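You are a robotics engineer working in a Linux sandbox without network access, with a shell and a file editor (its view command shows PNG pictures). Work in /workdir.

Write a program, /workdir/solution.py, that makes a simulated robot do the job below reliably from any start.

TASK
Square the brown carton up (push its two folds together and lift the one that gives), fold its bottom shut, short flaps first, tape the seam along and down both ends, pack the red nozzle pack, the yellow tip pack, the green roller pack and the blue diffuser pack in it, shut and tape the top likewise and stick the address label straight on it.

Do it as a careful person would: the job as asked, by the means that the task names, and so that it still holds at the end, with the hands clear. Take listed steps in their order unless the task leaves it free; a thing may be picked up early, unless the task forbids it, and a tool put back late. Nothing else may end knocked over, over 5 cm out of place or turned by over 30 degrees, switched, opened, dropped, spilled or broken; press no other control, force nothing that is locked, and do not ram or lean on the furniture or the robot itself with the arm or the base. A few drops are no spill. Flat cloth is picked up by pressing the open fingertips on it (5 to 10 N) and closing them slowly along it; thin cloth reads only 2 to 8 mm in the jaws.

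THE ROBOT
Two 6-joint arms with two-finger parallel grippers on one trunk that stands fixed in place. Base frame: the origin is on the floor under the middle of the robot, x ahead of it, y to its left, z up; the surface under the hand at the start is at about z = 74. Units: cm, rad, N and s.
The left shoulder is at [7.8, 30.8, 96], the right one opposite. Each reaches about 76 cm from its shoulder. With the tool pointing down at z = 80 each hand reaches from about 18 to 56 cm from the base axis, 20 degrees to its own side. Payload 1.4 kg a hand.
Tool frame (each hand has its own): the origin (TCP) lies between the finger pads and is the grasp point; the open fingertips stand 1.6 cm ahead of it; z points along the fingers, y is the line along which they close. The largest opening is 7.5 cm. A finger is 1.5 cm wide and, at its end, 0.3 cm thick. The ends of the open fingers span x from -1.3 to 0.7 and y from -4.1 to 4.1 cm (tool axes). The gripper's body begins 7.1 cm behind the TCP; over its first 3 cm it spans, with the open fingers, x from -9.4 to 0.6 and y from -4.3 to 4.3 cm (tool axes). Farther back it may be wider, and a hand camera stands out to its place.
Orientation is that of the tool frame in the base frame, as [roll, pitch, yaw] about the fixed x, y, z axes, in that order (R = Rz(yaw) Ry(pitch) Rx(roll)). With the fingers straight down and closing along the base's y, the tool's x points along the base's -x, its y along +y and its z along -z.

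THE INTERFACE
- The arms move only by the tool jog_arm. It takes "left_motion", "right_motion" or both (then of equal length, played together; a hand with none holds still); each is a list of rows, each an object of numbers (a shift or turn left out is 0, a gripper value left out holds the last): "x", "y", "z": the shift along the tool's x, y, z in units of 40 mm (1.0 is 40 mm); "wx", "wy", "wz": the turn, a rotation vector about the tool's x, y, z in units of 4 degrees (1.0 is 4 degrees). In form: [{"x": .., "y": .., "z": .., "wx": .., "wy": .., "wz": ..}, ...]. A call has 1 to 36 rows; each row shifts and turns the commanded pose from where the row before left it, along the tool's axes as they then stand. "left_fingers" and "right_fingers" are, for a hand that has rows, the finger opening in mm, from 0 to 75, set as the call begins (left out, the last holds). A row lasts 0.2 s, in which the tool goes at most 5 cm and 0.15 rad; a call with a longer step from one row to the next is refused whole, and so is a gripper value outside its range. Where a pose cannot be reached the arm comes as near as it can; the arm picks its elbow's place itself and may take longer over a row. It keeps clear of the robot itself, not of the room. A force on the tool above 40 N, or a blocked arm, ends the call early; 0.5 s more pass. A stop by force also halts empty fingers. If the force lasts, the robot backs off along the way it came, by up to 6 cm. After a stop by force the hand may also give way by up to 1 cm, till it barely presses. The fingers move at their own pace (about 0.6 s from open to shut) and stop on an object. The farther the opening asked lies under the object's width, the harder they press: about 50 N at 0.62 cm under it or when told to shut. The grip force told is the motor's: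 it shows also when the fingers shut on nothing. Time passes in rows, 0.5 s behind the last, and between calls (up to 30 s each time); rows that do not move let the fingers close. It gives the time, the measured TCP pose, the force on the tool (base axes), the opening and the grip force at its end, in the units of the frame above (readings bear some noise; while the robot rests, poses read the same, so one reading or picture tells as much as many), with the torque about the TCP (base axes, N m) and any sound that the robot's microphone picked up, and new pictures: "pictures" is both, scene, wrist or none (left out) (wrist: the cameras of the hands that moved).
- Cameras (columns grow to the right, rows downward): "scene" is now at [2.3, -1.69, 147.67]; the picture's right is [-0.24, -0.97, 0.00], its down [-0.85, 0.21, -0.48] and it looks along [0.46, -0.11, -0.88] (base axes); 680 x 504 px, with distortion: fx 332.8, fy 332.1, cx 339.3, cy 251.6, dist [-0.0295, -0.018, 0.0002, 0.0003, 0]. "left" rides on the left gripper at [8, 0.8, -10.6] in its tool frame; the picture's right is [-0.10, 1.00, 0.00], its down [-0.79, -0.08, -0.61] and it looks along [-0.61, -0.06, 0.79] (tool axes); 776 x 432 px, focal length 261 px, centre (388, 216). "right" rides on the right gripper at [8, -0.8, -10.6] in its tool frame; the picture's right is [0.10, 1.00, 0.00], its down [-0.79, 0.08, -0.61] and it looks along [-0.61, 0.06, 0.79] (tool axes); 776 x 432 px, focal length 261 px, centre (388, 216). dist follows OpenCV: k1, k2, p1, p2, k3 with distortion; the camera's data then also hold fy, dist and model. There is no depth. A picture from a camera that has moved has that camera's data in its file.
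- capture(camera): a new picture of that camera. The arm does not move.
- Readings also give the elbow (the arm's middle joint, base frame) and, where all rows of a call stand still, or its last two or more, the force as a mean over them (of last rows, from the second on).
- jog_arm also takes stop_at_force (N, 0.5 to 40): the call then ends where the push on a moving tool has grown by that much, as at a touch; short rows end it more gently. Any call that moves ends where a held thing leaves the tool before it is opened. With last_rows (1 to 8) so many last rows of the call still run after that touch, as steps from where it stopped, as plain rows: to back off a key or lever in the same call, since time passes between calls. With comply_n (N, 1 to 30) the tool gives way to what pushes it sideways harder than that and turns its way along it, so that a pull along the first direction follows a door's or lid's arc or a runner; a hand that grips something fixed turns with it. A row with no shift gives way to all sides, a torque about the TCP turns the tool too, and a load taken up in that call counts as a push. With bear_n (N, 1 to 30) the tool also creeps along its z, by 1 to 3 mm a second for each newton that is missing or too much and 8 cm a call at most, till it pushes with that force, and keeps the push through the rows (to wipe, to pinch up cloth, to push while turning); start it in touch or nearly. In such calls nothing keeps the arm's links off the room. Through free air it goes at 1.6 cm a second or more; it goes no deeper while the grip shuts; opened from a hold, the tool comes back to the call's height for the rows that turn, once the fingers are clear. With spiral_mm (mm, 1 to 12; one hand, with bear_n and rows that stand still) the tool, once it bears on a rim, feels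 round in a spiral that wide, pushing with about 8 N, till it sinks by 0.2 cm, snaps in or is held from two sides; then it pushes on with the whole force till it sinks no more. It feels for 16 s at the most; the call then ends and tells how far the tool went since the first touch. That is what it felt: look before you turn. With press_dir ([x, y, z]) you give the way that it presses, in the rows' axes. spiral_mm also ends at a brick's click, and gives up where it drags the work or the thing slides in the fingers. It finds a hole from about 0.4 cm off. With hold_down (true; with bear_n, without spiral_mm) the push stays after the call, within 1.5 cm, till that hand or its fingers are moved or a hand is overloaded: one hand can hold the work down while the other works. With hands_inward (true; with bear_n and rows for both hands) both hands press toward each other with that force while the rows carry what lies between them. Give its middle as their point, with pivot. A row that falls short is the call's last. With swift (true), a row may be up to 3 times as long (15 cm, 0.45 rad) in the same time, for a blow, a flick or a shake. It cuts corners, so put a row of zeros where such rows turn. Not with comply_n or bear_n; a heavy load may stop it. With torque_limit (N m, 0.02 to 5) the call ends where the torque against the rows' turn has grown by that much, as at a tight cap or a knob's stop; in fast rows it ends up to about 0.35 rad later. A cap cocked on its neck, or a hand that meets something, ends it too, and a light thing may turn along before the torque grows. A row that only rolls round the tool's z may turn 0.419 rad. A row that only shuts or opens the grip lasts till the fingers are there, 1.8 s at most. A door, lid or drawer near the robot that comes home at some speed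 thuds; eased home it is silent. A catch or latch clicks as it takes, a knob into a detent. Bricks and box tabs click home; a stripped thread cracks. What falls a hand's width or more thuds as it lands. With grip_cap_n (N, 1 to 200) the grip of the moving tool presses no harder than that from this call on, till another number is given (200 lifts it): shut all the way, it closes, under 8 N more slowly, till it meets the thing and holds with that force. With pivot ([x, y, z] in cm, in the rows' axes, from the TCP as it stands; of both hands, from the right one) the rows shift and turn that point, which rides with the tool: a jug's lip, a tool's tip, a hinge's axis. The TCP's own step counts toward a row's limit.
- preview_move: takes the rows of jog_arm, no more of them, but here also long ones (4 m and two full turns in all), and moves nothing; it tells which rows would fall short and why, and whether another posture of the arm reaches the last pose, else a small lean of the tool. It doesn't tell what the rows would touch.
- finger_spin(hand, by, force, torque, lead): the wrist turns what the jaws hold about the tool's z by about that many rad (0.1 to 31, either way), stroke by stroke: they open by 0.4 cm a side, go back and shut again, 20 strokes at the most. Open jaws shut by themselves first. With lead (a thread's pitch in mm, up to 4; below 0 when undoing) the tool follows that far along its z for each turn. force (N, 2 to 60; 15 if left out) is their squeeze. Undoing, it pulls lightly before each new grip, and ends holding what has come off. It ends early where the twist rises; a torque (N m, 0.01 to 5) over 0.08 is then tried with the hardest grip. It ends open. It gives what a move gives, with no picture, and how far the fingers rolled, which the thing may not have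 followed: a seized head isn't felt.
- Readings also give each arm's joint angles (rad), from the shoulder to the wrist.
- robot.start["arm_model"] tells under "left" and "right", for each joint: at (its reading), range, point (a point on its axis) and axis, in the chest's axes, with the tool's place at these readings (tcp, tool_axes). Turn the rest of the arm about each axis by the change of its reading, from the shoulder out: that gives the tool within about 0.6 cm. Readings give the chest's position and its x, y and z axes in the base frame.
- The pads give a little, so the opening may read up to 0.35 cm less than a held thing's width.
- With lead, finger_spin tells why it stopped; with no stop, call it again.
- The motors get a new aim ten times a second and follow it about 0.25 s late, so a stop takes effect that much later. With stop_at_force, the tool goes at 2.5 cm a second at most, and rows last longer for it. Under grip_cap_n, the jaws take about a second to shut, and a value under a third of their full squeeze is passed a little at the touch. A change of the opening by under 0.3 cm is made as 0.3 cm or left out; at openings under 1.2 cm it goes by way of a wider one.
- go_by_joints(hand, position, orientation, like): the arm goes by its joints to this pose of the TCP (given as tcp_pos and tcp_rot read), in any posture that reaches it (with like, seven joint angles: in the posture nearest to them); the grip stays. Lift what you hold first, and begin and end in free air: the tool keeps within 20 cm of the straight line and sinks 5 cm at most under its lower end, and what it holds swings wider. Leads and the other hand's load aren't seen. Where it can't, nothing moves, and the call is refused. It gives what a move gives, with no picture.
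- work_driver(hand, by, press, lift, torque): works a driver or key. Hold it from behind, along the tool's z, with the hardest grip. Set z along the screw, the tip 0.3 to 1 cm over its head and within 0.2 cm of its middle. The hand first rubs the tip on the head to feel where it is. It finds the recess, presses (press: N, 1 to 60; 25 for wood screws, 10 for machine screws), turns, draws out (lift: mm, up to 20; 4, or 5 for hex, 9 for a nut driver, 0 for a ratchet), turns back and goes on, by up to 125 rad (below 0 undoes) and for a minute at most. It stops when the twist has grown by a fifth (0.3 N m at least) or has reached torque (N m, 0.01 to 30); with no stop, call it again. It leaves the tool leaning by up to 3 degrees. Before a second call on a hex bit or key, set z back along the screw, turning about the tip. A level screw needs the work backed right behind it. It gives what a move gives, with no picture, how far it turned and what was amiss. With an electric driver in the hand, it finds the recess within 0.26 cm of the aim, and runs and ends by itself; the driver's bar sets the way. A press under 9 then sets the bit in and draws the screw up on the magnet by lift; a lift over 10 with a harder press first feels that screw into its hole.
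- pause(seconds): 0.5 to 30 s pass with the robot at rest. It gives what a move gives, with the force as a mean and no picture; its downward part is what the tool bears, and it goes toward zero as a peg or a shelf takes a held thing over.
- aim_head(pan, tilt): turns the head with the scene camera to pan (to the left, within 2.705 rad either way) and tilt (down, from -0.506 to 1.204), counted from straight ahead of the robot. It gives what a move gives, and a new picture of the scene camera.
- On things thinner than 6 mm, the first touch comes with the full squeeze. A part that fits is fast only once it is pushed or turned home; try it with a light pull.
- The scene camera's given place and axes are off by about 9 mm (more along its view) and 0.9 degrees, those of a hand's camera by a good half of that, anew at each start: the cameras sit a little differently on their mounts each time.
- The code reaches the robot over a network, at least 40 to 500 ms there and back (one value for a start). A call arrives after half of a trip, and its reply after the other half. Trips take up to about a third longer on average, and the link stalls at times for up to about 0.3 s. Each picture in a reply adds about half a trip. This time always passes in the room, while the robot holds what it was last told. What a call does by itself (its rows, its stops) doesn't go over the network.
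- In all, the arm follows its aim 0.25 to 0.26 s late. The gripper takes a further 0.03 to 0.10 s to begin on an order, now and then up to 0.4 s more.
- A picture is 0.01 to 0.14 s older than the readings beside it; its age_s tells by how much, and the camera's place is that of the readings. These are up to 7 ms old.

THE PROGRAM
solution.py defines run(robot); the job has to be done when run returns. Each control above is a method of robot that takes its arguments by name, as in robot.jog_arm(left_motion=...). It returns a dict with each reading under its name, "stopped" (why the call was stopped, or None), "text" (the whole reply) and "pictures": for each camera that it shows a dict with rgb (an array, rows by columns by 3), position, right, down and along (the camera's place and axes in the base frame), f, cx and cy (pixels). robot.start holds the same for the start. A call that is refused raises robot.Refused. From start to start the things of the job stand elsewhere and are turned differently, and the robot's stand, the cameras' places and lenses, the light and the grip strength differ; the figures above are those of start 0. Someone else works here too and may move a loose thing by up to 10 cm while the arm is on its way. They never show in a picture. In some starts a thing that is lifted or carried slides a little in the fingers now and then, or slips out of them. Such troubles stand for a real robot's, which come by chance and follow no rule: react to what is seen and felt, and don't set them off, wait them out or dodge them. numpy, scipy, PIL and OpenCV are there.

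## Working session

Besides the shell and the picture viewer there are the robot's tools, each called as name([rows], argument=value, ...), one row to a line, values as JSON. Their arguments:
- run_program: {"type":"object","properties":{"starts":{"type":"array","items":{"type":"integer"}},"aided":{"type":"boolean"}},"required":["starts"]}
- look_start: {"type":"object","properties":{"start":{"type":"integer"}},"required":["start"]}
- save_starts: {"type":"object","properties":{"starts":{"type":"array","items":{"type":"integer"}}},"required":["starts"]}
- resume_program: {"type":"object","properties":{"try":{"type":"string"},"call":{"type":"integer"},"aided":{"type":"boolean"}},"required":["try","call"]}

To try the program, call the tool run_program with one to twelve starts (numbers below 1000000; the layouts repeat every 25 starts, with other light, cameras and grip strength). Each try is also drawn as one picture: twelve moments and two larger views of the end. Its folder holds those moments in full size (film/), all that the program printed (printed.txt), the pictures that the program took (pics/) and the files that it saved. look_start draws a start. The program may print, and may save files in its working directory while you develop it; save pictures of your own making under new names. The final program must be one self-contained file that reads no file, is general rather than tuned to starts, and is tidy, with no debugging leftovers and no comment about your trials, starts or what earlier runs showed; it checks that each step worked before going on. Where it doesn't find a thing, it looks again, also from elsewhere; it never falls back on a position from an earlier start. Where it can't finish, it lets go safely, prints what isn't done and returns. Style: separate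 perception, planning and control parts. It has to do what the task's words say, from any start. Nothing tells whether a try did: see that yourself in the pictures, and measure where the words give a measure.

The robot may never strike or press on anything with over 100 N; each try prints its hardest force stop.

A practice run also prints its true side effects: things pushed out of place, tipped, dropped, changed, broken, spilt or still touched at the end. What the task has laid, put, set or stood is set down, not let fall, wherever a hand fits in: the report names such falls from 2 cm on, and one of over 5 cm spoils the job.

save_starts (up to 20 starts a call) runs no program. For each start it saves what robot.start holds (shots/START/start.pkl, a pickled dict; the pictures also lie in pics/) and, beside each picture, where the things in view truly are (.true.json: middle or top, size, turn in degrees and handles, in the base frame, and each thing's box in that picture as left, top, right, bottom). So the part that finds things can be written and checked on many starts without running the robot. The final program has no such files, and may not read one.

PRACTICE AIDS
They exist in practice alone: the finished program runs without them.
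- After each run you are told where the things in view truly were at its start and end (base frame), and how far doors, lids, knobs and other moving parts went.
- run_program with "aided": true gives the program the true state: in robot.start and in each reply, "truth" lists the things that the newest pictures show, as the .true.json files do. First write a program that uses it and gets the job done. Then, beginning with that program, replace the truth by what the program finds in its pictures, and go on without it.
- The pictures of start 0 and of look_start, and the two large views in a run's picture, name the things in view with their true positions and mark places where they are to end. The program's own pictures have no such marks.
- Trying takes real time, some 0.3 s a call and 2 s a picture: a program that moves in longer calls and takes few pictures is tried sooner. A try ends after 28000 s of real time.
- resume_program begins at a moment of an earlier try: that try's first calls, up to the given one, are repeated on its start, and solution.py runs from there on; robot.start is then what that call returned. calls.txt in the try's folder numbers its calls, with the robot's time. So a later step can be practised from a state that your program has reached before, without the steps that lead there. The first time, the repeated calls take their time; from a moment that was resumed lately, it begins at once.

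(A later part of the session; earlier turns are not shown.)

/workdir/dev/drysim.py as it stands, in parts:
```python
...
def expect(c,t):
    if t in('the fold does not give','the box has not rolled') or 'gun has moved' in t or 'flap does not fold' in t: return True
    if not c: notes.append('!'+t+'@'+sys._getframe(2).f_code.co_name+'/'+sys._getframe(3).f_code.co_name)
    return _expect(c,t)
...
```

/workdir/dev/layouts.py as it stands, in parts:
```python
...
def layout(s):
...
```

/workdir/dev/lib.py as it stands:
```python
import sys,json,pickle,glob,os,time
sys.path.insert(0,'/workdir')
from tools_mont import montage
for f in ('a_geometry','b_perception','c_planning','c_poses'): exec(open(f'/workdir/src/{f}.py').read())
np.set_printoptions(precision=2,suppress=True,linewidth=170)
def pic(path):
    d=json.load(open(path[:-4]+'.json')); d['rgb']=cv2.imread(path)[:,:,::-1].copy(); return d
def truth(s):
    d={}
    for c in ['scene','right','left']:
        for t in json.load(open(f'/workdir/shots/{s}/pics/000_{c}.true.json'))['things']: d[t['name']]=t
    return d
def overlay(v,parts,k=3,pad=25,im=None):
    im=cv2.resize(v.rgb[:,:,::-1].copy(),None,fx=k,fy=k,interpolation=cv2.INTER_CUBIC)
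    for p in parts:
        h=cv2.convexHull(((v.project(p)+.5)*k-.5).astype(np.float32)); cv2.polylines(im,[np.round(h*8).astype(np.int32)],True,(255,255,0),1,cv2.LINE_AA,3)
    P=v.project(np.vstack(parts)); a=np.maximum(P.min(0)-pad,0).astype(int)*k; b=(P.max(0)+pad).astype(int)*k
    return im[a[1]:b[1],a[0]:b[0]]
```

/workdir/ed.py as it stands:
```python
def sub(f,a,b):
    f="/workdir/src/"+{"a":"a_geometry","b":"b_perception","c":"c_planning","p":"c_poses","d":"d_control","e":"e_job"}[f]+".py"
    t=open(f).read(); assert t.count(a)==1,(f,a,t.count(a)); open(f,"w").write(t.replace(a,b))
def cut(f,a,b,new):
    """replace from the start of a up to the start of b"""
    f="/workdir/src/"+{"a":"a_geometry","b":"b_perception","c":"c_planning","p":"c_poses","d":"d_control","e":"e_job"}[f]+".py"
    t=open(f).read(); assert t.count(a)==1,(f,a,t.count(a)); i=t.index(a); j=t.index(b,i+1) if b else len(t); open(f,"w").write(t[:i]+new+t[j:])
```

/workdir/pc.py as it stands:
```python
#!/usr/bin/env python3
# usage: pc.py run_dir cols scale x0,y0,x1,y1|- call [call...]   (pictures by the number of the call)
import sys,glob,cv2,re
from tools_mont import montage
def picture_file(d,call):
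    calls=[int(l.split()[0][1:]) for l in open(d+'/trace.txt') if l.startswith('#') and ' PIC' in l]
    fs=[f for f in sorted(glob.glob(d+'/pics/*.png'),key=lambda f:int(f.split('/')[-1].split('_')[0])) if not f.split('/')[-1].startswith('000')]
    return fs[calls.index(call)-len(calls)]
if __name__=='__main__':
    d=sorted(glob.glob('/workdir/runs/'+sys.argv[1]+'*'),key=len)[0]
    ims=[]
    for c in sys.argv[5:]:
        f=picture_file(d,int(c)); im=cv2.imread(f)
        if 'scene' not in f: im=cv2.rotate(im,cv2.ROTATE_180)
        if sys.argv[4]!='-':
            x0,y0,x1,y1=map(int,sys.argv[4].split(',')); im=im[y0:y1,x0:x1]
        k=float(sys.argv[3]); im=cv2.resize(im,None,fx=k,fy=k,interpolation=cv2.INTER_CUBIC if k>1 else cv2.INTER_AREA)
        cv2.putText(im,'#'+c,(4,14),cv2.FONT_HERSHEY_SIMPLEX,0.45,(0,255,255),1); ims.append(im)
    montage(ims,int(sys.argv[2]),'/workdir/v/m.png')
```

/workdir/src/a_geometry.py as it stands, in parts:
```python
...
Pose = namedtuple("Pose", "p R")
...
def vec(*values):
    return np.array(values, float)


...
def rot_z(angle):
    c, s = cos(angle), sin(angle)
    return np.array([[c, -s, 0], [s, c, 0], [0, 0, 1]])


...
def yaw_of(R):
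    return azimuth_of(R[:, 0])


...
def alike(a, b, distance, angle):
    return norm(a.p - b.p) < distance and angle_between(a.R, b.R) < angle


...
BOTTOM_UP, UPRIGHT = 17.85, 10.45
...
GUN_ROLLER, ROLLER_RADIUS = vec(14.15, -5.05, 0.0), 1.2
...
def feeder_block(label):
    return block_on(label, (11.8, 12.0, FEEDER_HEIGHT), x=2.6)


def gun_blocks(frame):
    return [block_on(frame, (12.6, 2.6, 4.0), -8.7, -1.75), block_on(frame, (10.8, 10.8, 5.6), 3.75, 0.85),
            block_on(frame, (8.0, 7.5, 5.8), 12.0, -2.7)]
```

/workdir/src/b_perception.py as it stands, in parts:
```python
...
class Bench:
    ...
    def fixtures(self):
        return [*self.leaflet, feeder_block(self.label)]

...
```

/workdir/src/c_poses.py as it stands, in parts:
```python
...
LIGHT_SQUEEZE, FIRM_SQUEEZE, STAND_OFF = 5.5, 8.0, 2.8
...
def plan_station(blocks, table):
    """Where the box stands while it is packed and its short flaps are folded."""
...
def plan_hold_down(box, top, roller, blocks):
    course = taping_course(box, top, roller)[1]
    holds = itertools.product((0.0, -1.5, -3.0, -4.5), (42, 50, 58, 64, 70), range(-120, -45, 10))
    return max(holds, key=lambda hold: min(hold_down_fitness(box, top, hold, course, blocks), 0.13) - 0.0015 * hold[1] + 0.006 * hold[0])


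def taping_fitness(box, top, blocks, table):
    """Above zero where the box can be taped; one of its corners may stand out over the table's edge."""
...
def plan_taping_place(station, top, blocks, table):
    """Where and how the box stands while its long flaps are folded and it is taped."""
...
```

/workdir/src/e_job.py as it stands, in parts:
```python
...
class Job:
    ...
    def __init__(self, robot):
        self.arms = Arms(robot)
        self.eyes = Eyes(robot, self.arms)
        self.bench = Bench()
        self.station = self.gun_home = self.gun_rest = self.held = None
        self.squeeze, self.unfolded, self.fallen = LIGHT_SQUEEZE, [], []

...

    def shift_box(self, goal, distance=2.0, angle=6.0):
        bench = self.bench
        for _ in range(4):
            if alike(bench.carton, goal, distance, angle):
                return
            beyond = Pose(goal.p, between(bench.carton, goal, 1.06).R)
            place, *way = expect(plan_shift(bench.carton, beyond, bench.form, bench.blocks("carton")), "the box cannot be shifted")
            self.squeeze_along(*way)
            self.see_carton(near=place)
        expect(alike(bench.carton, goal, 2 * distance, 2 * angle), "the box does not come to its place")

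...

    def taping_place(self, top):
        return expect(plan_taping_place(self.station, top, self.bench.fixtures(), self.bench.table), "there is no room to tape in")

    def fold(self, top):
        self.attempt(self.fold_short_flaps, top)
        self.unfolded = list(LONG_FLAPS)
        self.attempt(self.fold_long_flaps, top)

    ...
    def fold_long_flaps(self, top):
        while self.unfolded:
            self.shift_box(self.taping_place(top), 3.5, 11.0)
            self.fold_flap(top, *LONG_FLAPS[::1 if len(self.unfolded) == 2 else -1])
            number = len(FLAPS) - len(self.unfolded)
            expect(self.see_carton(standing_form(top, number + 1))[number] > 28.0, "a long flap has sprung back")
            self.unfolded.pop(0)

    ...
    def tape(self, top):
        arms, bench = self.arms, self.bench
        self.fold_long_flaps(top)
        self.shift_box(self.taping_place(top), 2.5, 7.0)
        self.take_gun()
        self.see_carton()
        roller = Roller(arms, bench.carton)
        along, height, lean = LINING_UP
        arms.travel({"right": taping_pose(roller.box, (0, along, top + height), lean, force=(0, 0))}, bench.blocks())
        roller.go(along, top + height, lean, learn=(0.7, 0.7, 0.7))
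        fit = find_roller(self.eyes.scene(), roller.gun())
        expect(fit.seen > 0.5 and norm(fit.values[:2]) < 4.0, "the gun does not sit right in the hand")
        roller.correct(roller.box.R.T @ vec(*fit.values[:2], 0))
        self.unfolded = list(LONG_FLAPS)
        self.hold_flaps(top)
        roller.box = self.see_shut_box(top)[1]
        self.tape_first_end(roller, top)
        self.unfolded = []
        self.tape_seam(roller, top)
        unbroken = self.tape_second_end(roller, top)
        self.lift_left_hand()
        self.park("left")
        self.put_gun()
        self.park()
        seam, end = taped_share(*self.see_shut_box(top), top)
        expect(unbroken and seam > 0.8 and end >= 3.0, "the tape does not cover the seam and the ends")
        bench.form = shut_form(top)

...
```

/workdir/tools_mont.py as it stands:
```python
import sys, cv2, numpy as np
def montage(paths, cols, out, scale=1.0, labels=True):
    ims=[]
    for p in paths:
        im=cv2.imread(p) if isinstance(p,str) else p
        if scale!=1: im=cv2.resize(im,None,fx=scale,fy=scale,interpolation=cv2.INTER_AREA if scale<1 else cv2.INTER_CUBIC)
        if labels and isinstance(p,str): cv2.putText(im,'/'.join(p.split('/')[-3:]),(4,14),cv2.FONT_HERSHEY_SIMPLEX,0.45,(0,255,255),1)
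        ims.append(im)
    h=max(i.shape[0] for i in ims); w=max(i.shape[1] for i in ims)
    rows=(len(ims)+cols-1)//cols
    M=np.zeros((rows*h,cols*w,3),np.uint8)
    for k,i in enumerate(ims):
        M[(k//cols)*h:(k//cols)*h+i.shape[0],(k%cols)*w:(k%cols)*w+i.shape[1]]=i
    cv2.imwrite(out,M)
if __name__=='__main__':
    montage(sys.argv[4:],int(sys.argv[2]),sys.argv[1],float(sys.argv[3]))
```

```bash
cd /workdir/dev && cat > t_tp.py <<'E'
from layouts import *
for n in range(25):
    L=layout(n); blocks=[L['leaflet'],feeder_block(L['label'])]+gun_blocks(L['gun']); st=plan_station(blocks,L['table']); t=time.time()
    line='%d edge %.0f st(%.0f,%.0f)'%(n,L['table'].centre[0]-L['table'].half[0],*st.p[:2])
    for top in (BOTTOM_UP,UPRIGHT):
        b=plan_taping_place(st,top,blocks,L['table'])
        if not b: line+=' NONE'; continue
        worst=min(taping_fitness(Pose(b.p+vec(x,y,0),rot_z(yaw_of(b.R)+a)),top,blocks,L['table']) for x,y,a in ((1.5,0,0),(-1.5,0,0),(0,1.5,0),(0,-1.5,0),(0,0,3),(0,0,-3)))
        line+=' | (%.0f,%.1f,%.0f) %.2f w%.2f %s'%(*b.p[:2],yaw_of(b.R),taping_fitness(b,top,blocks,L['table']),worst,plan_hold_down(b,top,GUN_ROLLER,blocks))
    print(line,'%.1fs'%(time.time()-t))
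E
python3 t_tp.py
```

```text
0 edge 33 st(43,-4) | (43,-9.0,61) 0.10 w0.07 (-4.5, 58, -100) | (42,-9.0,59) 0.10 w0.04 (-3.0, 58, -110) 23.2s
1 edge 33 st(44,-3) | (43,-9.0,61) 0.10 w0.07 (-4.5, 58, -100) | (42,-9.0,59) 0.10 w0.04 (-3.0, 58, -110) 22.7s
2 edge 28 st(42,-4) | (43,-9.0,61) 0.10 w0.07 (-4.5, 58, -100) | (42,-9.0,59) 0.10 w0.04 (-3.0, 58, -110) 23.5s
3 edge 28 st(42,-4) | (43,-9.0,61) 0.10 w0.07 (-4.5, 58, -100) | (42,-9.0,59) 0.10 w0.04 (-3.0, 58, -110) 22.5s
4 edge 25 st(40,-4) | (43,-9.0,61) 0.10 w0.07 (-4.5, 58, -100) | (42,-9.0,59) 0.10 w0.04 (-3.0, 58, -110) 20.5s
5 edge 29 st(42,-4) | (43,-9.0,61) 0.10 w0.07 (-4.5, 58, -100) | (42,-9.0,59) 0.10 w0.04 (-3.0, 58, -110) 22.0s
6 edge 35 st(45,-2) | (44,-9.0,61) 0.10 w0.04 (-4.5, 58, -100) | (44,-10.5,61) 0.09 w0.05 (-4.5, 58, -100) 16.6s
7 edge 31 st(41,-4) | (43,-9.0,61) 0.10 w0.07 (-4.5, 58, -100) | (42,-9.0,59) 0.10 w0.04 (-3.0, 58, -110) 21.5s
8 edge 33 st(44,-3) | (43,-9.0,61) 0.10 w0.07 (-4.5, 58, -100) | (42,-9.0,59) 0.10 w0.04 (-3.0, 58, -110) 21.3s
9 edge 33 st(43,-5) | (43,-9.0,61) 0.10 w0.07 (-4.5, 58, -100) | (42,-10.5,61) 0.09 w0.03 (-3.0, 58, -110) 22.1s
10 edge 28 st(42,-4) | (43,-9.0,61) 0.10 w0.07 (-4.5, 58, -100) | (39,-15.0,59) 0.11 w0.04 (-3.0, 50, -110) 23.9s
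11 edge 25 st(39,-4) | (42,-10.5,59) 0.10 w0.04 (-3.0, 64, -110) | (39,-15.0,59) 0.11 w0.04 (-3.0, 50, -110) 19.5s
12 edge 33 st(44,-3) | (43,-9.0,61) 0.10 w0.07 (-4.5, 58, -100) | (42,-9.0,59) 0.10 w0.04 (-3.0, 58, -110) 23.8s
13 edge 28 st(42,-4) | (43,-9.0,61) 0.10 w0.07 (-4.5, 58, -100) | (42,-9.0,59) 0.10 w0.04 (-3.0, 58, -110) 22.9s
14 edge 29 st(42,-4) | (43,-9.0,61) 0.10 w0.07 (-4.5, 58, -100) | (42,-9.0,59) 0.10 w0.04 (-3.0, 58, -110) 23.2s
15 edge 24 st(38,-4) | (42,-10.5,59) 0.10 w0.04 (-3.0, 64, -110) | (42,-9.0,59) 0.10 w0.04 (-3.0, 58, -110) 17.5s
16 edge 38 st(47,0) | (46,-7.5,59) 0.09 w-0.01 (-4.5, 70, -100) | (46,-12.0,59) 0.08 w0.03 (-3.0, 58, -100) 13.7s
17 edge 32 st(43,-4) | (43,-9.0,61) 0.10 w0.07 (-4.5, 58, -100) | (42,-9.0,59) 0.10 w0.04 (-3.0, 58, -110) 23.1s
18 edge 33 st(44,-3) | (43,-9.0,61) 0.10 w0.07 (-4.5, 58, -100) | (42,-9.0,59) 0.10 w0.04 (-3.0, 58, -110) 21.4s
19 edge 31 st(42,-4) | (43,-9.0,61) 0.10 w0.07 (-4.5, 58, -100) | (42,-9.0,59) 0.10 w0.04 (-3.0, 58, -110) 24.1s
20 edge 34 st(44,-3) | (43,-9.0,61) 0.10 w0.05 (-4.5, 58, -100) | (43,-9.0,61) 0.10 w0.05 (-3.0, 58, -110) 20.6s
21 edge 28 st(42,-4) | (43,-9.0,61) 0.10 w0.07 (-4.5, 58, -100) | (42,-9.0,59) 0.10 w0.04 (-3.0, 58, -110) 23.9s
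22 edge 22 st(42,-4) | (42,-10.5,59) 0.10 w0.04 (-3.0, 64, -110) | (42,-9.0,59) 0.10 w-0.00 (-3.0, 58, -110) 18.1s
23 edge 28 st(42,-4) | (43,-9.0,61) 0.10 w0.07 (-4.5, 58, -100) | (42,-9.0,59) 0.10 w0.04 (-3.0, 58, -110) 21.9s
24 edge 28 st(42,-4) | (43,-9.0,61) 0.10 w0.07 (-4.5, 58, -100) | (42,-9.0,59) 0.10 w0.04 (-3.0, 58, -110) 23.4s
```

```bash
cd /workdir && PYTHONPATH=/workdir python3 - <<'E'
from ed import sub,cut
sub('e','''    def shift_box(self, goal, distance=2.0, angle=6.0):
        bench = self.bench
        for _ in range(4):
            if alike(bench.carton, goal, distance, angle):''','''    def shift_box(self, goal, distance=2.0, angle=6.0, suits=lambda box: True):
        bench = self.bench
        for _ in range(4):
            if alike(bench.carton, goal, distance, angle) and suits(bench.carton):''')
cut('e','    def taping_place(self, top):','    def fold(self, top):','''    def shift_for_taping(self, top, distance, angle, least):
        """Brings the box near to its taping place, till it is at least so fit to be taped."""
        def rating(box):
            return taping_fitness(box, top, self.bench.fixtures(), self.bench.table)

        if top not in self.taping_places or rating(self.taping_places[top]) <= 0:
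            place = plan_taping_place(self.station, top, self.bench.fixtures(), self.bench.table)
            self.taping_places[top] = expect(place, "there is no room to tape in")
        self.shift_box(self.taping_places[top], distance, angle, lambda box: rating(box) > least)

''')
sub('e','self.shift_box(self.taping_place(top), 3.5, 11.0)','self.shift_for_taping(top, 3.5, 11.0, -np.inf)')
sub('e','self.shift_box(self.taping_place(top), 2.5, 7.0)','self.shift_for_taping(top, 3.5, 8.0, 0.04)')
sub('e','self.squeeze, self.unfolded, self.fallen = LIGHT_SQUEEZE, [], []','self.squeeze, self.unfolded, self.fallen, self.taping_places = LIGHT_SQUEEZE, [], [], {}')
E
grep -n "STEP 11" runs/108_start1/trace.txt; awk '/STEP 11/{f=1} f' runs/108_start1/trace.txt | grep -v "tuck_short\|spread_long\|<travel\|<settle" | sed -E 's/ F\[[^]]*\]//g; s/ g[0-9.]+//g; s/move<//; s/picture<scene<find<//' | cut -c1-200 | head -70
```

```text
400:=== STEP 11 folding its top shut at call 315
=== STEP 11 folding its top shut at call 315
--- attempt fold_short_flaps at call 315
#318 694 see_carton PIC
    find_carton  [45.3 -2.2 -4.4 -2.5 -1.4 -3.3  1.1] misfit 0.02 seen 0.68
#324 711 see_carton PIC
    find_carton  [44.7 -2.3  3.1 -1.4 -0.9 -2.4  0. ] misfit 0.00 seen 0.93
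#325 712 free_hands<fold L[46. 14.2 92.3] R[42.7 -18.8 92.7]
#327 720 see_things PIC
    find_gun  [ 55.8 -56.3  31.6] misfit 0.03 seen 0.95
    find_label  [69.1 12.8  0.1] misfit 0.00 seen 0.97
#328 720 see_carton PIC
    find_carton  [44.7 -2.4  2.4 -1.1 -1.1 -2.4  0.1] misfit 0.01 seen 0.95
#332 730 see_carton PIC
    find_carton  [ 44.7  -2.4   2.7  -2.3  -1.6 -11.6  -0.1] misfit 0.03 seen 0.65
#338 747 see_carton PIC
    find_carton  [44.8 -2.2  7.1 -2.4 -0.4 -3.8 -0.5] misfit 0.00 seen 0.93
#351 782 see_carton PIC
    find_carton  [44.9 -2.3  7.  86.4 87.6 -3.8 76.1] misfit 0.01 seen 0.93
--- attempt fold_long_flaps at call 351
#355 795 see_carton PIC
    find_carton  [ 44.9  -2.4   7.   99.9  92.1  -4.1 -15.3] misfit 0.02 seen 0.96
#356 798 squeeze_along<shift_box<fold_long_flaps L[44.3 9.1 83.7] R[44.2 -12.4 83.9] | C=[52.4 -2.7 79.2],-88,t90 | red=[41.9 -1.6 76.1],-84,t3 | yellow=[48.3 -9.3 76.1],97,t0 | green=[41.6 -8.4 76.3]
#357 802 squeeze_along<shift_box<fold_long_flaps L[41. 0.8 87.7] R[53.2 -6.8 83.7] | C=[55. -3.7 79.2],-72,t90 | red=[44.6 -5.5 76.1],-69,t3 | yellow=[52.8 -11.2 76.1],112,t0 | green=[46.2 -12. 76.3],
#358 805 squeeze_along<shift_box<fold_long_flaps L[33.5 3.7 83.2] R[59.3 -10.3 82.8] | C=[57.6 -2.3 79.2],-66,t90 | red=[47.5 -5.2 76.1],-63,t3 | yellow=[56.2 -9.9 76.1],118,t0 | green=[49.8 -11.5 76.
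#359 805 see_carton PIC
    find_carton  [ 51.   -5.3  22.9  94.8  94.3  -3.5 -11.2] misfit 0.01 seen 0.93
#364 813 see_carton PIC
    find_carton  [ 50.1 -10.2  -2.9  91.4  85.9  -3.2  63. ] misfit 0.02 seen 0.96
TROUBLE the carton has moved @ approach < squeeze_along
#365 815 free_hands<fold L[40.9 7. 83.1] R[52.5 -21.4 84.2] | rT=89
#367 820 see_things PIC
    find_gun  [ 55.8 -56.3  31.4] misfit 0.03 seen 0.96
    find_label  [69.  12.8 -0. ] misfit 0.00 seen 0.97
#368 820 see_carton PIC
    find_carton  [ 50.1 -10.2  -2.9  90.1  93.8  -2.9 -13.2] misfit 0.02 seen 0.96
#373 832 see_carton PIC
    find_carton  [ 50.1 -10.2  -2.9  95.6  92.9  -3.  -12.6] misfit 0.02 seen 0.96
#374 835 squeeze_along<shift_box<fold_long_flaps L[50.6 1.1 83.8] R[48. -20.2 83.8] | C=[57.3 -11.2 79.2],-94,t90 | red=[46.9 -9.1 76.1],-91,t3 | yellow=[52.5 -17.3 76.1],90,t0 | blue=[53.5 -10.2 76. 
#375 841 squeeze_along<shift_box<fold_long_flaps L[41. 0.6 87.8] R[53.5 -7.6 83.4] | C=[58.7 -8.2 79.2],-82,t90 | red=[48.1 -8.3 76.1],-78,t3 | yellow=[55.4 -15.2 76.1],103,t0 | green=[48.7 -15. 76.3]
#376 843 squeeze_along<shift_box<fold_long_flaps L[33.2 3.7 83. ] R[59.4 -10.4 82.2] | C=[63. -8.9 79.2],-77,t90 | red=[52.5 -10.1 76.1],-73,t3 | yellow=[60.4 -16.2 76.1],108,t0 | green=[53.7 -16.6 76
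#377 843 see_carton PIC
    find_carton  [ 56.  -10.8  12.7  93.7  94.1  -2.6  -9.9] misfit 0.01 seen 0.83
#382 851 see_carton PIC
    find_carton  [ 54.5 -20.9 -29.1  93.5   3.5  -2.7 -15.3] misfit 0.01 seen 0.84
TROUBLE the carton has moved @ approach < squeeze_along
#383 852 free_hands<fold L[52.7 4.4 83.4] R[58.2 -26. 82.9]
#385 857 see_things PIC
    find_gun  [ 55.8 -56.4  31.5] misfit 0.03 seen 0.95
    find_label  [69.  12.8  0.1] misfit 0.00 seen 0.97
#386 857 see_carton PIC
    find_carton  [ 57.  -24.9 -41.   93.3  93.3  -4.1 -13.8] misfit 0.02 seen 0.97
#390 871 see_carton PIC
    find_carton  [ 57.1 -24.8 -41.6  94.5  99.7  -4.  -15.1] misfit 0.02 seen 0.96
#391 874 squeeze_along<shift_box<fold_long_flaps L[57.6 -14.6 82.6] R[46.6 -29.5 85.4] | C=[60.9 -31.4 79.2],-128,t90 | red=[53.3 -24. 76.1],-124,t3 | yellow=[53.6 -33.8 76.1],58,t0 | green=[49. -29.1
#392 880 squeeze_along<shift_box<fold_long_flaps L[41.3 -8.3 85.7] R[49.3 -21.5 85.4] | C=[60.8 -29.9 79.2],-133,t90 | red=[54. -21.8 76.1],-129,t3 | yellow=[53.3 -31.6 76.1],53,t0 | green=[49.2 -26.5
#393 882 squeeze_along<shift_box<fold_long_flaps L[39.6 -0.3 82.3] R[53. -27.1 84.2] | C=[60.8 -30.7 79.2],-132,t90 | red=[53.8 -22.7 76.1],-128,t3 | yellow=[53.3 -32.5 76.1],53,t0 | green=[49.1 -27.4
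#394 882 see_carton PIC
    find_carton  [ 55.5 -25.7 -42.8  96.5   7.   -5.8 -13. ] misfit 0.03 seen 0.74
#399 892 see_carton PIC
    find_carton  [ 55.6 -25.8 -42.7  92.8  94.6  -3.2 -14.3] misfit 0.02 seen 0.97
#400 895 squeeze_along<shift_box<fold_long_flaps L[56.5 -15.7 82.6] R[44.8 -30. 85.4] | C=[58.9 -32.6 79.2],-130,t90 | red=[51.6 -25. 76.1],-126,t3 | yellow=[51.5 -34.8 76.1],56,t0 | green=[47.1 -29.9
#401 900 squeeze_along<shift_box<fold_long_flaps L[40.7 -8.6 85.5] R[48.7 -22.1 85.5] | C=[59.9 -30.9 79.2],-132,t90 | red=[52.8 -23.2 76.1],-127,t3 | yellow=[52.4 -33. 76.1],55,t0 | green=[48.2 -28. 
#402 903 squeeze_along<shift_box<fold_long_flaps L[39. -0.7 82.5] R[52.3 -27.6 84.2] | C=[59.9 -31.3 79.2],-132,t90 | red=[52.7 -23.6 76.1],-127,t3 | yellow=[52.4 -33.4 76.1],55,t0 | green=[48.1 -28.4
#403 903 see_carton PIC
    find_carton  [ 54.6 -26.5 -42.5  93.6   3.7  -5.3 -13.5] misfit 0.03 seen 0.75
#406 912 see_carton PIC
    find_carton  [ 54.6 -26.5 -42.4  91.7  98.1  -4.2 -13.2] misfit 0.03 seen 0.96
#407 915 squeeze_along<shift_box<fold_long_flaps L[55.3 -16.3 82.4] R[44.2 -31. 85.6] | C=[58.2 -33.3 79.2],-129,t90 | red=[50.7 -25.9 76.1],-124,t3 | yellow=[50.7 -35.8 76.1],57,t0 | green=[46.2 -31.
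#408 921 squeeze_along<shift_box<fold_long_flaps L[40.5 -8.9 85.6] R[48.5 -22.4 85.5] | C=[59.4 -31.6 79.2],-132,t90 | red=[52.2 -24. 76.1],-127,t3 | yellow=[51.8 -33.8 76.1],55,t0 | green=[47.5 -28.9
#409 923 squeeze_along<shift_box<fold_long_flaps L[39. -1.2 82.3] R[51.8 -27.9 84. ] | rT=90
```

```bash
cd /workdir && grep -n "firm" src/*.py | cut -c1-240; sed -n '/^def standing_form/,/^def find_carton/p' src/b_perception.py; sed -n '/^def plan_holds/,/^def plan_shift/p' src/c_poses.py; grep -h "squeeze_along<shift_box<fold_long" runs/108_start{0,12,5,6}/trace.txt | sed -E 's/ F\[[^]]*\]//g; s/ g[0-9.]+//g; s/move<squeeze_along<shift_box<fold_long_flaps//; s/\| red.*//; s/\| [a-z][BT].*//' | cut -c1-120 | head -40
```

```text
src/b_perception.py:330:# height at which its ends are firm enough to be squeezed.
src/b_perception.py:331:Form = namedtuple("Form", "shape more solid firm others standing", defaults=[8.8, (), False])
src/c_poses.py:193:            frames = [Pose(frame.p + frame.R @ rot_z(turn) @ vec(aside, 0, form.firm), frame.R @ rot_z(turn)) for frame in sweep(box, place)]
src/c_poses.py:608:        return plan_holds([shifted(frame, UP * shut_form(UPRIGHT).firm)] * 2, LEVEL_HOLDS, box_block(frame, UPRIGHT), blocks, 0.02)
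def standing_form(top, folded=0):
    """The standing box with so many of its upper flaps folded."""
    rests = np.array([flap.rest for flap in FLAPS])
    angles, stages = rests * (np.arange(4) < folded), np.vstack([np.tri(5, 4, -1), (0, 1, 0, 0), (1, 1, 0, 1)])
    return Form(standing_shape(top), tuple(angles), lambda frame: box_block(frame, top + FLAP * cos(min(angles))), top / 2 + 3.2, tuple(rests * stages), True)


def shut_form(top):
    return Form(standing_shape(top), (), lambda frame: box_block(frame, top), top / 2 + 3.2, (), True)


def trusted(fit):
    return fit.misfit < 0.14 and fit.seen > 0.45


def find_carton(view, table, form, near):
def plan_holds(frames, holds, carton, blocks, least=0.0):
    """For both hands, a hold that lasts through the frames; None if there is none."""
    def rate(side, hold):
        hand = hand_balls(side, 0.0)
        poses = [squeeze_pose(side, frame, hold) for frame in frames[1::2]] + [squeeze_pose(side, frames[k], hold, STAND_OFF) for k in (0, -1)]
        commands = [squeeze_pose(side, frame, hold, 0.0, FIRM_SQUEEZE) for frame in frames[::2]]
        return min(reach_margin(side, *commands), 0.03 + fitness(side, [squeeze_pose(side, frames[0], hold)], hand, [], [carton]),
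                   fitness(side, poses, hand, [*blocks, *ROBOT_BLOCKS])) - least

    chosen = {side: best_of(holds, functools.partial(rate, side), lambda hold: 0.0006 * abs(hold.lean - 43)) for side in SIDES}
    return chosen if all(chosen.values()) else None


def plan_shift(box, goal, form, blocks):
#97 260  L[43.6 7.1 87.5] R[41.3 -17. 87.4]
#98 264  L[37.6 3.1 87.5] R[51.3 -16.6 87.1] | C=[38.7 -11.3 86.7],-54,t90
#99 266  L[35.1 5.8 86.9] R[53.3 -19.2 87.1]
#104 279  L[51.1 -0.8 86.7] R[38.3 -12.7 87.3] | C=[38.6 -11.3 86.6],-50,t89 | th=87
#105 282  L[48.8 0.5 86.6] R[41.9 -15.3 87.3] | C=[41.7 -14. 87.1],-27,t92
#106 284  L[50.1 3.3 86.8] R[40.5 -18.3 87. ] | C=[41.8 -14. 86.6],-26,t90
#382 990  L[42.2 5.6 84.1] R[45.1 -17.8 82.9]
#383 996  L[35.7 -3.8 84.4] R[55.6 -16.4 82.2] | C=[50. -3. 79.2],-32,t90 
#384 998  L[31.6 -2.6 83.3] R[58.6 -16.9 83.1]
#95 261  L[44.6 7.8 87.3] R[42.4 -16.7 87.3]
#96 265  L[37.8 3.4 87.1] R[51.6 -16.4 87.1] | C=[38.6 -11.6 86.7],-52,t86
#97 267  L[35.6 5.8 86.9] R[53.7 -19. 86.9] | C=[38.8 -11.6 86.6],-52,t90
#102 280  L[51.5 -0.6 86.5] R[38.6 -13. 87.2] | th=87
#103 282  L[49. 0.7 86.6] R[41.8 -15.6 86.9] | C=[41.6 -14.3 87. ],-26,t88
#104 284  L[50.2 3.4 86.7] R[40.4 -18.3 86.8] | C=[41.9 -14.3 86.6],-25,t90
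#345 885  L[44.3 6.8 83.5] R[47.4 -16.8 82.6]
#346 890  L[37. 3. 82.8] R[56.2 -9.9 81.7] | C=[50.4 2.9 79.2],-29,t90 
#347 892  L[33.7 4. 83.2] R[59.3 -10.9 82.7]
#134 326  L[42. 7.2 87.2] R[39.4 -16.7 87.2]
#135 331  L[31.4 -4.2 87.3] R[52.8 -15.4 87.2] | C=[39.8 -16. 86.6],-27,t90
#136 333  L[28.3 -3. 86.8] R[55.6 -16.4 86.9]
#376 882  L[40. 6.2 83.3] R[42.5 -17.6 83.4]
#377 887  L[32. -3.5 83.3] R[52.5 -15.8 83.5] | C=[46.5 -2.2 79.2],-29,t90 
#378 889  L[28.8 -2.4 82.9] R[55.5 -16.8 83.2]
#127 302  L[47.9 8. 87.1] R[42.9 -15.8 87.2] | th=87
#128 306  L[38.6 3.9 87. ] R[52.1 -16.3 87.2] | C=[39. -10.5 86.7],-55,t90
#129 308  L[36.7 6.3 87. ] R[54. -18.9 87. ]
#134 320  L[52.5 -0.5 86.6] R[39.1 -11.9 87.3]
#135 324  L[49. 0.8 86.2] R[41.8 -15.1 87.4] | C=[41.4 -13.7 86.8],-30,t90
#136 326  L[50. 3.4 86.3] R[40.6 -18. 86.9]
#615 1349  L[44.6 6.3 84. ] R[45. -17.7 83. ]
#616 1354  L[36.8 2.5 83.6] R[57.4 -9.7 83. ] | C=[50.8 3.2 79.2],-29,t90 
#617 1357  L[33.3 3.5 83.5] R[60.1 -10.5 83.2]
#728 1590  L[55.8 17.6 83. ] R[42. 7.9 84.2]
#729 1595  L[49.8 4.7 82.9] R[43.1 -10.6 83.8] | C=[50.3 4. 79.2],-29,t90 
#730 1597  L[51.2 7.4 83.4] R[41.9 -13.7 83.5]
```

```bash
cd /workdir && sed -i 's/top \/ 2 + 3\.2/0.8 * top - 2.1/' src/b_perception.py && f() { sed -E 's/ g[0-9.]+//g; s/move<//; s/picture<scene<find<//; s/\| (red|yellow|green|blue)=[^|]*//g' | cut -c1-190; }; grep -v "<travel\|<settle\|PIC\|find_pack\|find_gun\|find_label\|_pack" runs/108_start4/trace.txt | awk '/STEP 1 /{f=1} /STEP 2/{f=0} f' | f | head -42; echo; grep -v "<travel\|<settle\|PIC\|find_pack\|find_gun\|find_label\|_pack" runs/108_start4/trace.txt | awk '/STEP 5 /{f=1} f' | f | head -30
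```

```text
=== STEP 1 squaring the carton up at call 10
--- attempt square_up at call 10
    find_carton  [41.5 -6.8 -2.1] misfit 0.01 seen 0.88
#44 90 drag<make_room<square_up L[40.7 -0.7 77. ] F[-8 6 16] R[39.3 -26.4 76.4] F[-5 -3 14] | C=[42.4 -7.1 74.2],-91,t0
#45 92 drag<make_room<square_up L[43.4 -5.7 77.2] F[0 3 7] R[34.8 -30.3 76.4] F[3 3 4] | C=[43.5 -11.9 74.2],-107,t0
#46 94 drag<make_room<square_up L[43.3 -5.7 81. ] F[2 -1 -1] R[34.9 -30.3 80.1] F[-4 1 1]
    find_carton  [ 43.7 -11.9 -16.4] misfit 0.01 seen 0.90
    find_carton  [ 43.7 -12.  -16.5] misfit 0.01 seen 0.88
#51 99 drag<make_room<square_up L[44.3 -5.9 77. ] F[-3 5 11] R[36.7 -30.2 76.3] F[-6 -1 14] | C=[44.5 -12.2 74.2],-106,t0
#52 101 drag<make_room<square_up L[42.3 -4.8 77. ] F[3 -2 7] R[35.4 -29.4 76.3] F[2 -1 3] | C=[43. -11.3 74.2],-105,t0
#53 103 drag<make_room<square_up L[42.2 -4.8 80.8] F[0 0 -1] R[35.3 -29.4 80. ] F[0 0 -1]
    find_carton  [ 43.  -11.4 -14.1] misfit 0.01 seen 0.89
    find_carton  [ 43.  -11.4 -14.1] misfit 0.01 seen 0.97
#58 112 open_out<square_up L[46. 2. 77.6] F[-9 3 14] R[35.2 -39.9 75.3] F[-4 0 8]
TROUBLE a fingertip does not get down to the table @ open_out < square_up
#59 113 free_hands L[46. 1.9 77.8] F[-2 0 1] R[35.2 -39.9 75.4] F[0 0 1]
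#60 115 grip<free_hands R[35.4 -39.6 75.7] F[0 0 2]
    find_carton  [ 43.  -11.4 -14.2] misfit 0.01 seen 0.97
    find_carton  [ 43.  -11.4 -14.2] misfit 0.01 seen 0.97
#68 128 open_out<square_up L[46. 1.9 77.6] F[-8 2 15] R[35.1 -39.9 75.3] F[-2 -2 6]
TROUBLE a fingertip does not get down to the table @ open_out < square_up
#69 130 free_hands L[46. 1.8 77.9] F[3 -1 2] R[35.1 -39.8 75.3] F[-2 -1 2]
#70 131 grip<free_hands R[35.3 -39.6 75.7] F[-1 0 2]
    find_carton  [ 43.  -11.4 -14.2] misfit 0.01 seen 0.97
    find_carton  [ 43.  -11.4 -14.2] misfit 0.01 seen 0.97
#78 144 open_out<square_up L[46. 1.8 77.6] F[-8 2 14] R[35.1 -39.9 75.3] F[-2 -5 5]
TROUBLE a fingertip does not get down to the table @ open_out < square_up
#79 146 free_hands L[46.1 1.8 77.8] F[-4 1 0] R[35.1 -39.8 75.4] F[0 -2 1]
#80 148 grip<free_hands R[35.3 -39.6 75.7] F[0 -2 2]
    find_carton  [ 43.  -11.4 -14.1] misfit 0.01 seen 0.97
    find_carton  [ 43.  -11.4 -14.2] misfit 0.01 seen 0.97
#89 161 open_out<square_up L[46. 1.9 77.5] F[-11 5 15] R[35.1 -39.8 75.3] F[-3 0 5]
TROUBLE a fingertip does not get down to the table @ open_out < square_up
#90 163 free_hands L[46. 1.7 77.8] F[-1 1 1] R[35.1 -39.8 75.4] F[-1 -2 1]
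#91 164 grip<free_hands R[35.3 -39.6 75.6] F[-1 -1 2]
    find_carton  [ 43.  -11.4 -14.1] misfit 0.01 seen 0.97
    find_carton  [ 43.  -11.4 -14.1] misfit 0.01 seen 0.97
#99 178 open_out<square_up L[46. 1.8 77.6] F[-8 3 14] R[35.1 -39.9 75.3] F[-3 -2 7]
TROUBLE a fingertip does not get down to the table @ open_out < square_up
#100 179 free_hands L[45.9 1.7 77.8] F[-2 1 1] R[35.1 -39.9 75.4] F[-1 -2 0]
#101 181 grip<free_hands R[35.3 -39.6 75.7] F[-1 -2 2]
    find_carton  [ 43.1 -11.4 -14.3] misfit 0.01 seen 0.97

=== STEP 5 laying it over at call 377
--- attempt lay_over at call 377
    find_carton  [37.6 -7.1 63.2] misfit 0.03 seen 0.69
#383 795 squeeze_along<shift_box<roll_box L[26.3 -2.1 87.4] F[-6 5 -2] R[48.5 -13.3 89.3] F[13 -4 0] | C=[34.6 -14.2 86.9],-27,t90
#384 800 squeeze_along<shift_box<roll_box L[39.8 8. 87.8] F[-6 8 2] R[39.9 -16.1 90. ] F[2 -8 0] | C=[32.4 -4.5 87.2],-87,t90
#385 802 squeeze_along<shift_box<roll_box L[40.4 11.1 87.1] F[-2 0 0] R[38.3 -18.6 88.5] F[2 0 -1] | C=[31.9 -3.8 86.6],-90,t90
    find_carton  [39.8 -4.2 -0.7] misfit 0.03 seen 0.75
    find_carton  [39.7 -4.1 -0.2] misfit 0.03 seen 0.75
#390 809 squeeze_along<roll_box<roll_squeezed L[38.7 8. 86.4] F[-4 7 0] R[39.2 -16.2 88.2] F[0 -8 4] | C=[32.1 -3.8 87. ],-89,t90
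#391 817 squeeze_along<roll_box<roll_squeezed L[39.8 8.4 83.8] F[-3 6 2] R[40.9 -16.1 84.8] F[0 -6 0] | C=[31.9 -4.3 86.6],-85,t90
#392 818 squeeze_along<roll_box<roll_squeezed L[39.9 8.4 83.5] F[-2 4 2] R[40.9 -16.2 84.7] F[2 -5 0]
#393 819 squeeze_along<roll_box<roll_squeezed L[40.3 11.1 82.7] F[0 0 0] R[40.7 -18.8 84.2] F[-2 0 1]
    find_carton  [40.9 -4.   4.2] misfit 0.05 seen 0.75
    top_face  taped
TROUBLE the box has not rolled @ roll_box < roll_squeezed
#396 820 free_hands L[39.9 10.8 82.8] F[2 0 -1] R[40.8 -18.4 85.6] F[-6 1 0]
    find_carton  [39.8 -3.9  4.4] misfit 0.03 seen 0.75
    find_carton  [39.8 -4.   4.6] misfit 0.03 seen 0.75
#405 833 squeeze_along<roll_box<roll_squeezed L[37.6 8.1 86.6] F[-2 9 1] R[40.2 -15.9 88.2] F[0 -7 1]
#406 841 squeeze_along<roll_box<roll_squeezed L[39.6 8.2 83.8] F[-3 6 0] R[41. -16.3 84.9] F[-2 -7 2] | C=[31.2 -4.6 86.6],-84,t90
#407 842 squeeze_along<roll_box<roll_squeezed L[39.7 8.3 83.5] F[-7 4 2] R[40.9 -16.3 84.6] F[-2 -3 3]
#408 843 squeeze_along<roll_box<roll_squeezed L[40.2 11. 82.8] F[6 1 -2] R[40.6 -18.8 84.2] F[-1 0 0]
    find_carton  [40.1 -4.2  4.6] misfit 0.05 seen 0.74
    top_face  taped
TROUBLE the box has not rolled @ roll_box < roll_squeezed
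#411 844 free_hands L[39.8 10.9 82.9] F[2 1 0] R[40.8 -18.3 85.7] F[1 -2 -1]
    find_carton  [39.1 -4.1  5.7] misfit 0.03 seen 0.75
    find_carton  [39.1 -4.1  5.6] misfit 0.03 seen 0.75
#420 857 squeeze_along<roll_box<roll_squeezed L[36.7 8. 86.7] F[-1 8 -1] R[39.7 -16.1 88.1] F[0 -7 0]
#421 865 squeeze_along<roll_box<roll_squeezed L[39.8 8.3 84.1] F[-2 6 2] R[41. -16.2 84.7] F[0 -6 2] | C=[32.2 -4.6 86.6],-83,t90
```

```bash
cd /workdir && f() { sed -E 's/ g[0-9.]+//g; s/move<//; s/squeeze_along<roll_box<roll_squeezed//; s/\| (red|yellow|green|blue|th|[a-z][BT])=[^|]*//g' | cut -c1-150; }; for s in 108_start0 108_start12 108_start1 108_start5 107_start4 107_start7; do echo $s; awk '/STEP 5 /{f=1} /STEP 7/{f=0} f' runs/$s/trace.txt | grep "move<squeeze_along<roll_box" | f | sed -n '1,2p;5,6p'; done; for r in runs/10[78]_start*; do echo -n "$r "; grep -m1 "move<open_out" $r/trace.txt | f; done; sed -n '/^def bracing_pose/,/^def /p;/^def finger_edge/,/^def /p' src/*.py | head -20; grep -n "^BRACING_TIP\|^TIP\|FORK_TIP" src/[a-c]*.py | head -3
```

```text
108_start0
#244 601  L[42. 7.6 86.3] F[-2 6 -1] R[42.2 -16.7 86.3] F[0 -7 -1]
#245 609  L[43.2 7.9 83.1] F[-2 3 1] R[43.2 -16.5 82.8] F[-4 -3 0] | C=[44.3 -4. 89.5],-88,t180
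#253 624  L[41.1 7.7 83. ] F[-1 7 -1] R[41.8 -16.1 82.5] F[1 -8 0]
#254 632  L[43.4 7.8 81.9] F[0 2 0] R[43.3 -16.4 81.7] F[3 -3 0] | C=[51. -3.7 79.2],-88,t90 
108_start12
#242 598  L[42.6 8.8 86. ] F[-2 8 1] R[43.9 -15.7 86. ] F[1 -6 0]
#243 606  L[44.4 9.3 82.7] F[6 4 -1] R[44.1 -15.4 82.9] F[-1 -3 1] | C=[44.4 -2.9 89.5],-88,t180
#251 620  L[41.7 9.3 82.5] F[-2 7 2] R[41.9 -14.9 82.5] F[2 -7 -2]
#252 628  L[44.7 9.3 81.2] F[-8 5 2] R[44.1 -15.3 81.3] F[-8 -5 1] | C=[52.2 -2.5 79.3],-86,t90
108_start1
#243 523  L[42.9 8.8 86.3] F[-1 7 0] R[43. -15.5 86.2] F[-3 -6 1]
#244 531  L[44.4 9. 82.9] F[-6 4 2] R[44.4 -15.3 82.9] F[5 -3 0] | C=[44.3 -3.1 89.5],-93,t180
#252 544  L[42.3 8.6 82.6] F[1 8 0] R[41.6 -15.2 83.4] F[0 -6 3] | C=[44.4 -3.1 89.9],-92,t178
#253 552  L[44.4 9. 81.4] F[-1 4 0] R[44.8 -15.3 82.2] F[0 -4 1] | C=[51.4 -3.9 79.2],-96,t90 
108_start5
#272 618  L[41.1 7.6 86.1] F[0 7 0] R[39.9 -16.5 86.7] F[0 -8 -2]
#273 625  L[42.3 8. 82.5] F[1 3 0] R[42.4 -16.4 83.2] F[-1 -4 2] | C=[43.1 -3.9 89.5],-90,t180
#282 638  L[40.9 7.9 82.6] F[-2 7 -1] R[40.6 -16.2 82.8] F[0 -6 0]
#283 645  L[41.8 7.9 81.9] F[-5 6 1] R[41.9 -16.3 82.1] F[-2 -4 2] | C=[49.1 -4.1 79.2],-91,t90
107_start4
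#405 810  L[38.9 8. 86.2] F[0 6 2] R[39. -16.3 86.2] F[-1 -7 -1]
#406 818  L[40.3 8.4 82.2] F[-5 5 1] R[40.4 -16.3 82.8] F[-3 -4 1] | C=[41.8 -3.7 89.5],-92,t180
#413 828  L[40.1 8. 82.8] F[-2 5 0] R[39. -15.8 82.6] F[0 -8 -4]
#414 836  L[40.6 8.1 81.1] F[3 3 0] R[40.5 -16. 81.5] F[-4 -4 2] | C=[48.4 -3.8 79.2],-92,t90 
107_start7
#231 577  L[39.9 7.8 86.4] F[0 8 0] R[40.6 -16.6 86.1] F[-1 -8 2]
#232 585  L[41.5 8.1 82.8] F[-6 3 2] R[41.2 -16.6 82.8] F[0 -3 0] | C=[42. -4. 89.5],-90,t180
#240 598  L[40.1 7.7 82.6] F[0 7 -4] R[40. -16.5 82.6] F[0 -8 0]
#241 606  L[41.7 8. 81.3] F[-2 3 1] R[41.3 -16.5 81.1] F[2 -4 1] | C=[48.6 -4.2 79.2],-92,t90 
runs/107_start0 #50 106 open_out<square_up L[44.1 2.2 75.4] F[-3 2 6] R[44. -41. 75.2] F[-2 1 5]
runs/107_start12 #42 94 open_out<square_up L[41.9 2.5 75.2] F[-3 3 5] R[42.1 -40.8 75.3] F[-2 2 5]
runs/107_start2 #62 130 open_out<square_up L[42.6 2.3 75.8] F[-5 6 9] R[42.8 -41.1 76.2] F[-2 -1 9]
runs/107_start3 #70 164 open_out<square_up L[43.6 1.2 75.7] F[-4 3 8] R[44.3 -41.8 75.9] F[-3 2 6]
runs/107_start4 #70 135 open_out<square_up L[46.2 1.8 77.6] F[-9 3 14] R[35. -39.8 75.3] F[-3 0 7]
runs/107_start7 #51 115 open_out<square_up L[40.5 2.4 75.2] F[-5 3 5] R[39.7 -40.7 75.8] F[-2 0 7]
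runs/108_start0 #51 106 open_out<square_up L[43.8 1.2 75.4] F[-5 4 7] R[44.6 -41.8 75.2] F[-2 0 4]
runs/108_start1 #43 76 open_out<square_up L[44. 3.3 75.5] F[-3 3 6] R[41.7 -39.8 75.5] F[-2 0 5]
runs/108_start12 #49 105 open_out<square_up L[42.1 2.4 75.2] F[-2 3 6] R[42.7 -41. 75.3] F[-2 0 4]
runs/108_start16 #74 162 open_out<square_up L[46.5 6.1 75.5] F[-3 2 6] R[45. -37.2 75.6] F[-4 2 5]
runs/108_start2 #64 130 open_out<square_up L[42.4 2. 75.9] F[-4 4 8] R[42.8 -41.1 76.2] F[-2 -1 9]
runs/108_start4 #58 112 open_out<square_up L[46. 2. 77.6] F[-9 3 14] R[35.2 -39.9 75.3] F[-4 0 8]
runs/108_start5 #87 184 open_out<square_up L[44.1 13.2 75.3] F[-2 1 5] R[44. -29.9 75.6] F[-4 0 5]
runs/108_start6 #81 159 open_out<square_up L[43.2 1.6 75.8] F[-3 4 8] R[43.4 -41.4 75.3] F[-2 1 3]
def finger_edge(sign, opening=0.0):
    """The outer edge of one fingertip, in tool axes."""
    return TIP + LEFT * sign * (opening / 2 + FINGER_THICKNESS)


def placing(point, R, offset=TIP):
def bracing_pose(carton, point, angle=0.0, force=np.zeros(3)):
    """The left fingertip at the fold that stays down; it leans and then backs away as the short walls pass an angle."""
    point = point + carton.R @ LEFT * max(0.0, 9.2 * math.tan(math.radians(max(angle - 90, 0))) - 5.0)
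    pose = placing(point, leaning(yaw_of(carton.R) - 65, np.interp(angle, (30, 105), (28, 58)), -1), BRACING_TIP)
    return bearing("left", pose, (point, force))


def fork_pose(carton, point, force=np.zeros(3)):
src/a_geometry.py:95:TIP = vec(0.0, 0.0, 1.6)
src/c_poses.py:61:BRACING_TIP, FORK_TIP = finger_edge(1), finger_edge(-1, FORK_OPENING)
src/c_poses.py:73:    return bearing("right", placing(point, leaning(yaw_of(carton.R) + 65, 40, 1), FORK_TIP), (point, force))
```

```bash
cd /workdir && grep -n "PIC" runs/108_start4/trace.txt | sed -n '12,19p' | cut -c1-80; ./pc.py 108_start4 1 3 300,90,480,300 57; sed -n '/^def squaring_fitness/,/^def /p;/^def plan_squaring_place/,/^def /p;/^def leaning/,/^def /p' src/*.py | grep -v "^$"
```

```text
46:#33 66 hand<see_pack_below<take_pack<clear_away PIC
57:#43 87 picture<scene<find<see_carton PIC
62:#47 94 picture<scene<find<see_carton PIC
66:#50 96 picture<scene<find<see_carton PIC
71:#54 103 picture<scene<find<see_carton PIC
75:#57 110 picture<scene<find<see_carton PIC
82:#62 119 picture<scene<find<see_things PIC
85:#63 119 picture<scene<find<see_things PIC
def leaning(azimuth, lean, camera):
    """Tool axes with one finger above the other, leaning towards an azimuth, and the camera to the left (1) or right (-1)."""
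    return tool_axes(rot_z(azimuth) @ vec(sin(lean), 0, -cos(lean)), rot_z(azimuth) @ LEFT * camera)
TIP = vec(0.0, 0.0, 1.6)
FINGER_THICKNESS, FULL_OPENING = 0.3, 7.5
def finger_edge(sign, opening=0.0):
def plan_squaring_place(carton, station, blocks, table, bother):
    """Where the flat carton is best squared: where it lies, unless a place by the station is worth the bother."""
    def rate(frame):
        braced, giving = spot(frame, 0, FOLD_BRACED, 0), spot(frame, 0, FOLD_GIVING, 0)
        along = frame.R @ LEFT
        if not within(table, [braced + 3 * along, giving - 3 * along, frame.p], 6.0):
            return -1.0
        swept = min(gap_between(flat_block(f), blocks) for f in sweep(carton, frame)[1:]) - min(gap_between(flat_block(carton), blocks), 1.5)
        left = [bracing_pose(frame, braced + 0.5 * UP, angle) for angle in (0, 105, OVERBEND)] + [bracing_pose(frame, braced + 2.5 * along)]
        right = [fork_pose(frame, giving - 3.5 * along)] + [fork_pose(frame, giving + frame.R @ fold_arc(angle)) for angle in (60, OVERBEND)]
        return min(0.05 + swept / 10, (frame.p[0] - NEAREST_TUBE) / 20, fitness("left", left, hand_balls("left", 0.0), blocks), fitness("right", right, hand_balls("right", FORK_OPENING), blocks))
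    def cost(frame):
        offset = frame.p - station.p + 7.0 * LEFT
        return 0.008 * norm(offset * vec(1, 0.7, 0)) + 0.003 * abs(yaw_of(frame.R) + 3) + bother * (frame is not carton)
    places = [on_table(station.p[0] + x, station.p[1] + y, yaw) for x in range(-6, 5, 2) for y in range(-11, 6, 2) for yaw in (-15, -3, 9)]
    return best_of([carton] + places, rate, cost)
# --- The open tube, which a squeeze on its walls would shear: it is stood up by its upper long flap, and shifted by two corners ---
# How the left hand nips the flap: from where, how far left of its middle, and how far it bends the flap out at first.
Nip = namedtuple("Nip", "azimuth along bend")
NIP_DEPTH = 2.3
NIPS = [Nip(*values) for values in itertools.product(range(-70, -34, 5), (3.5, 4.5), (20, 26, 32))]
def tube_frame(place, roll):
```

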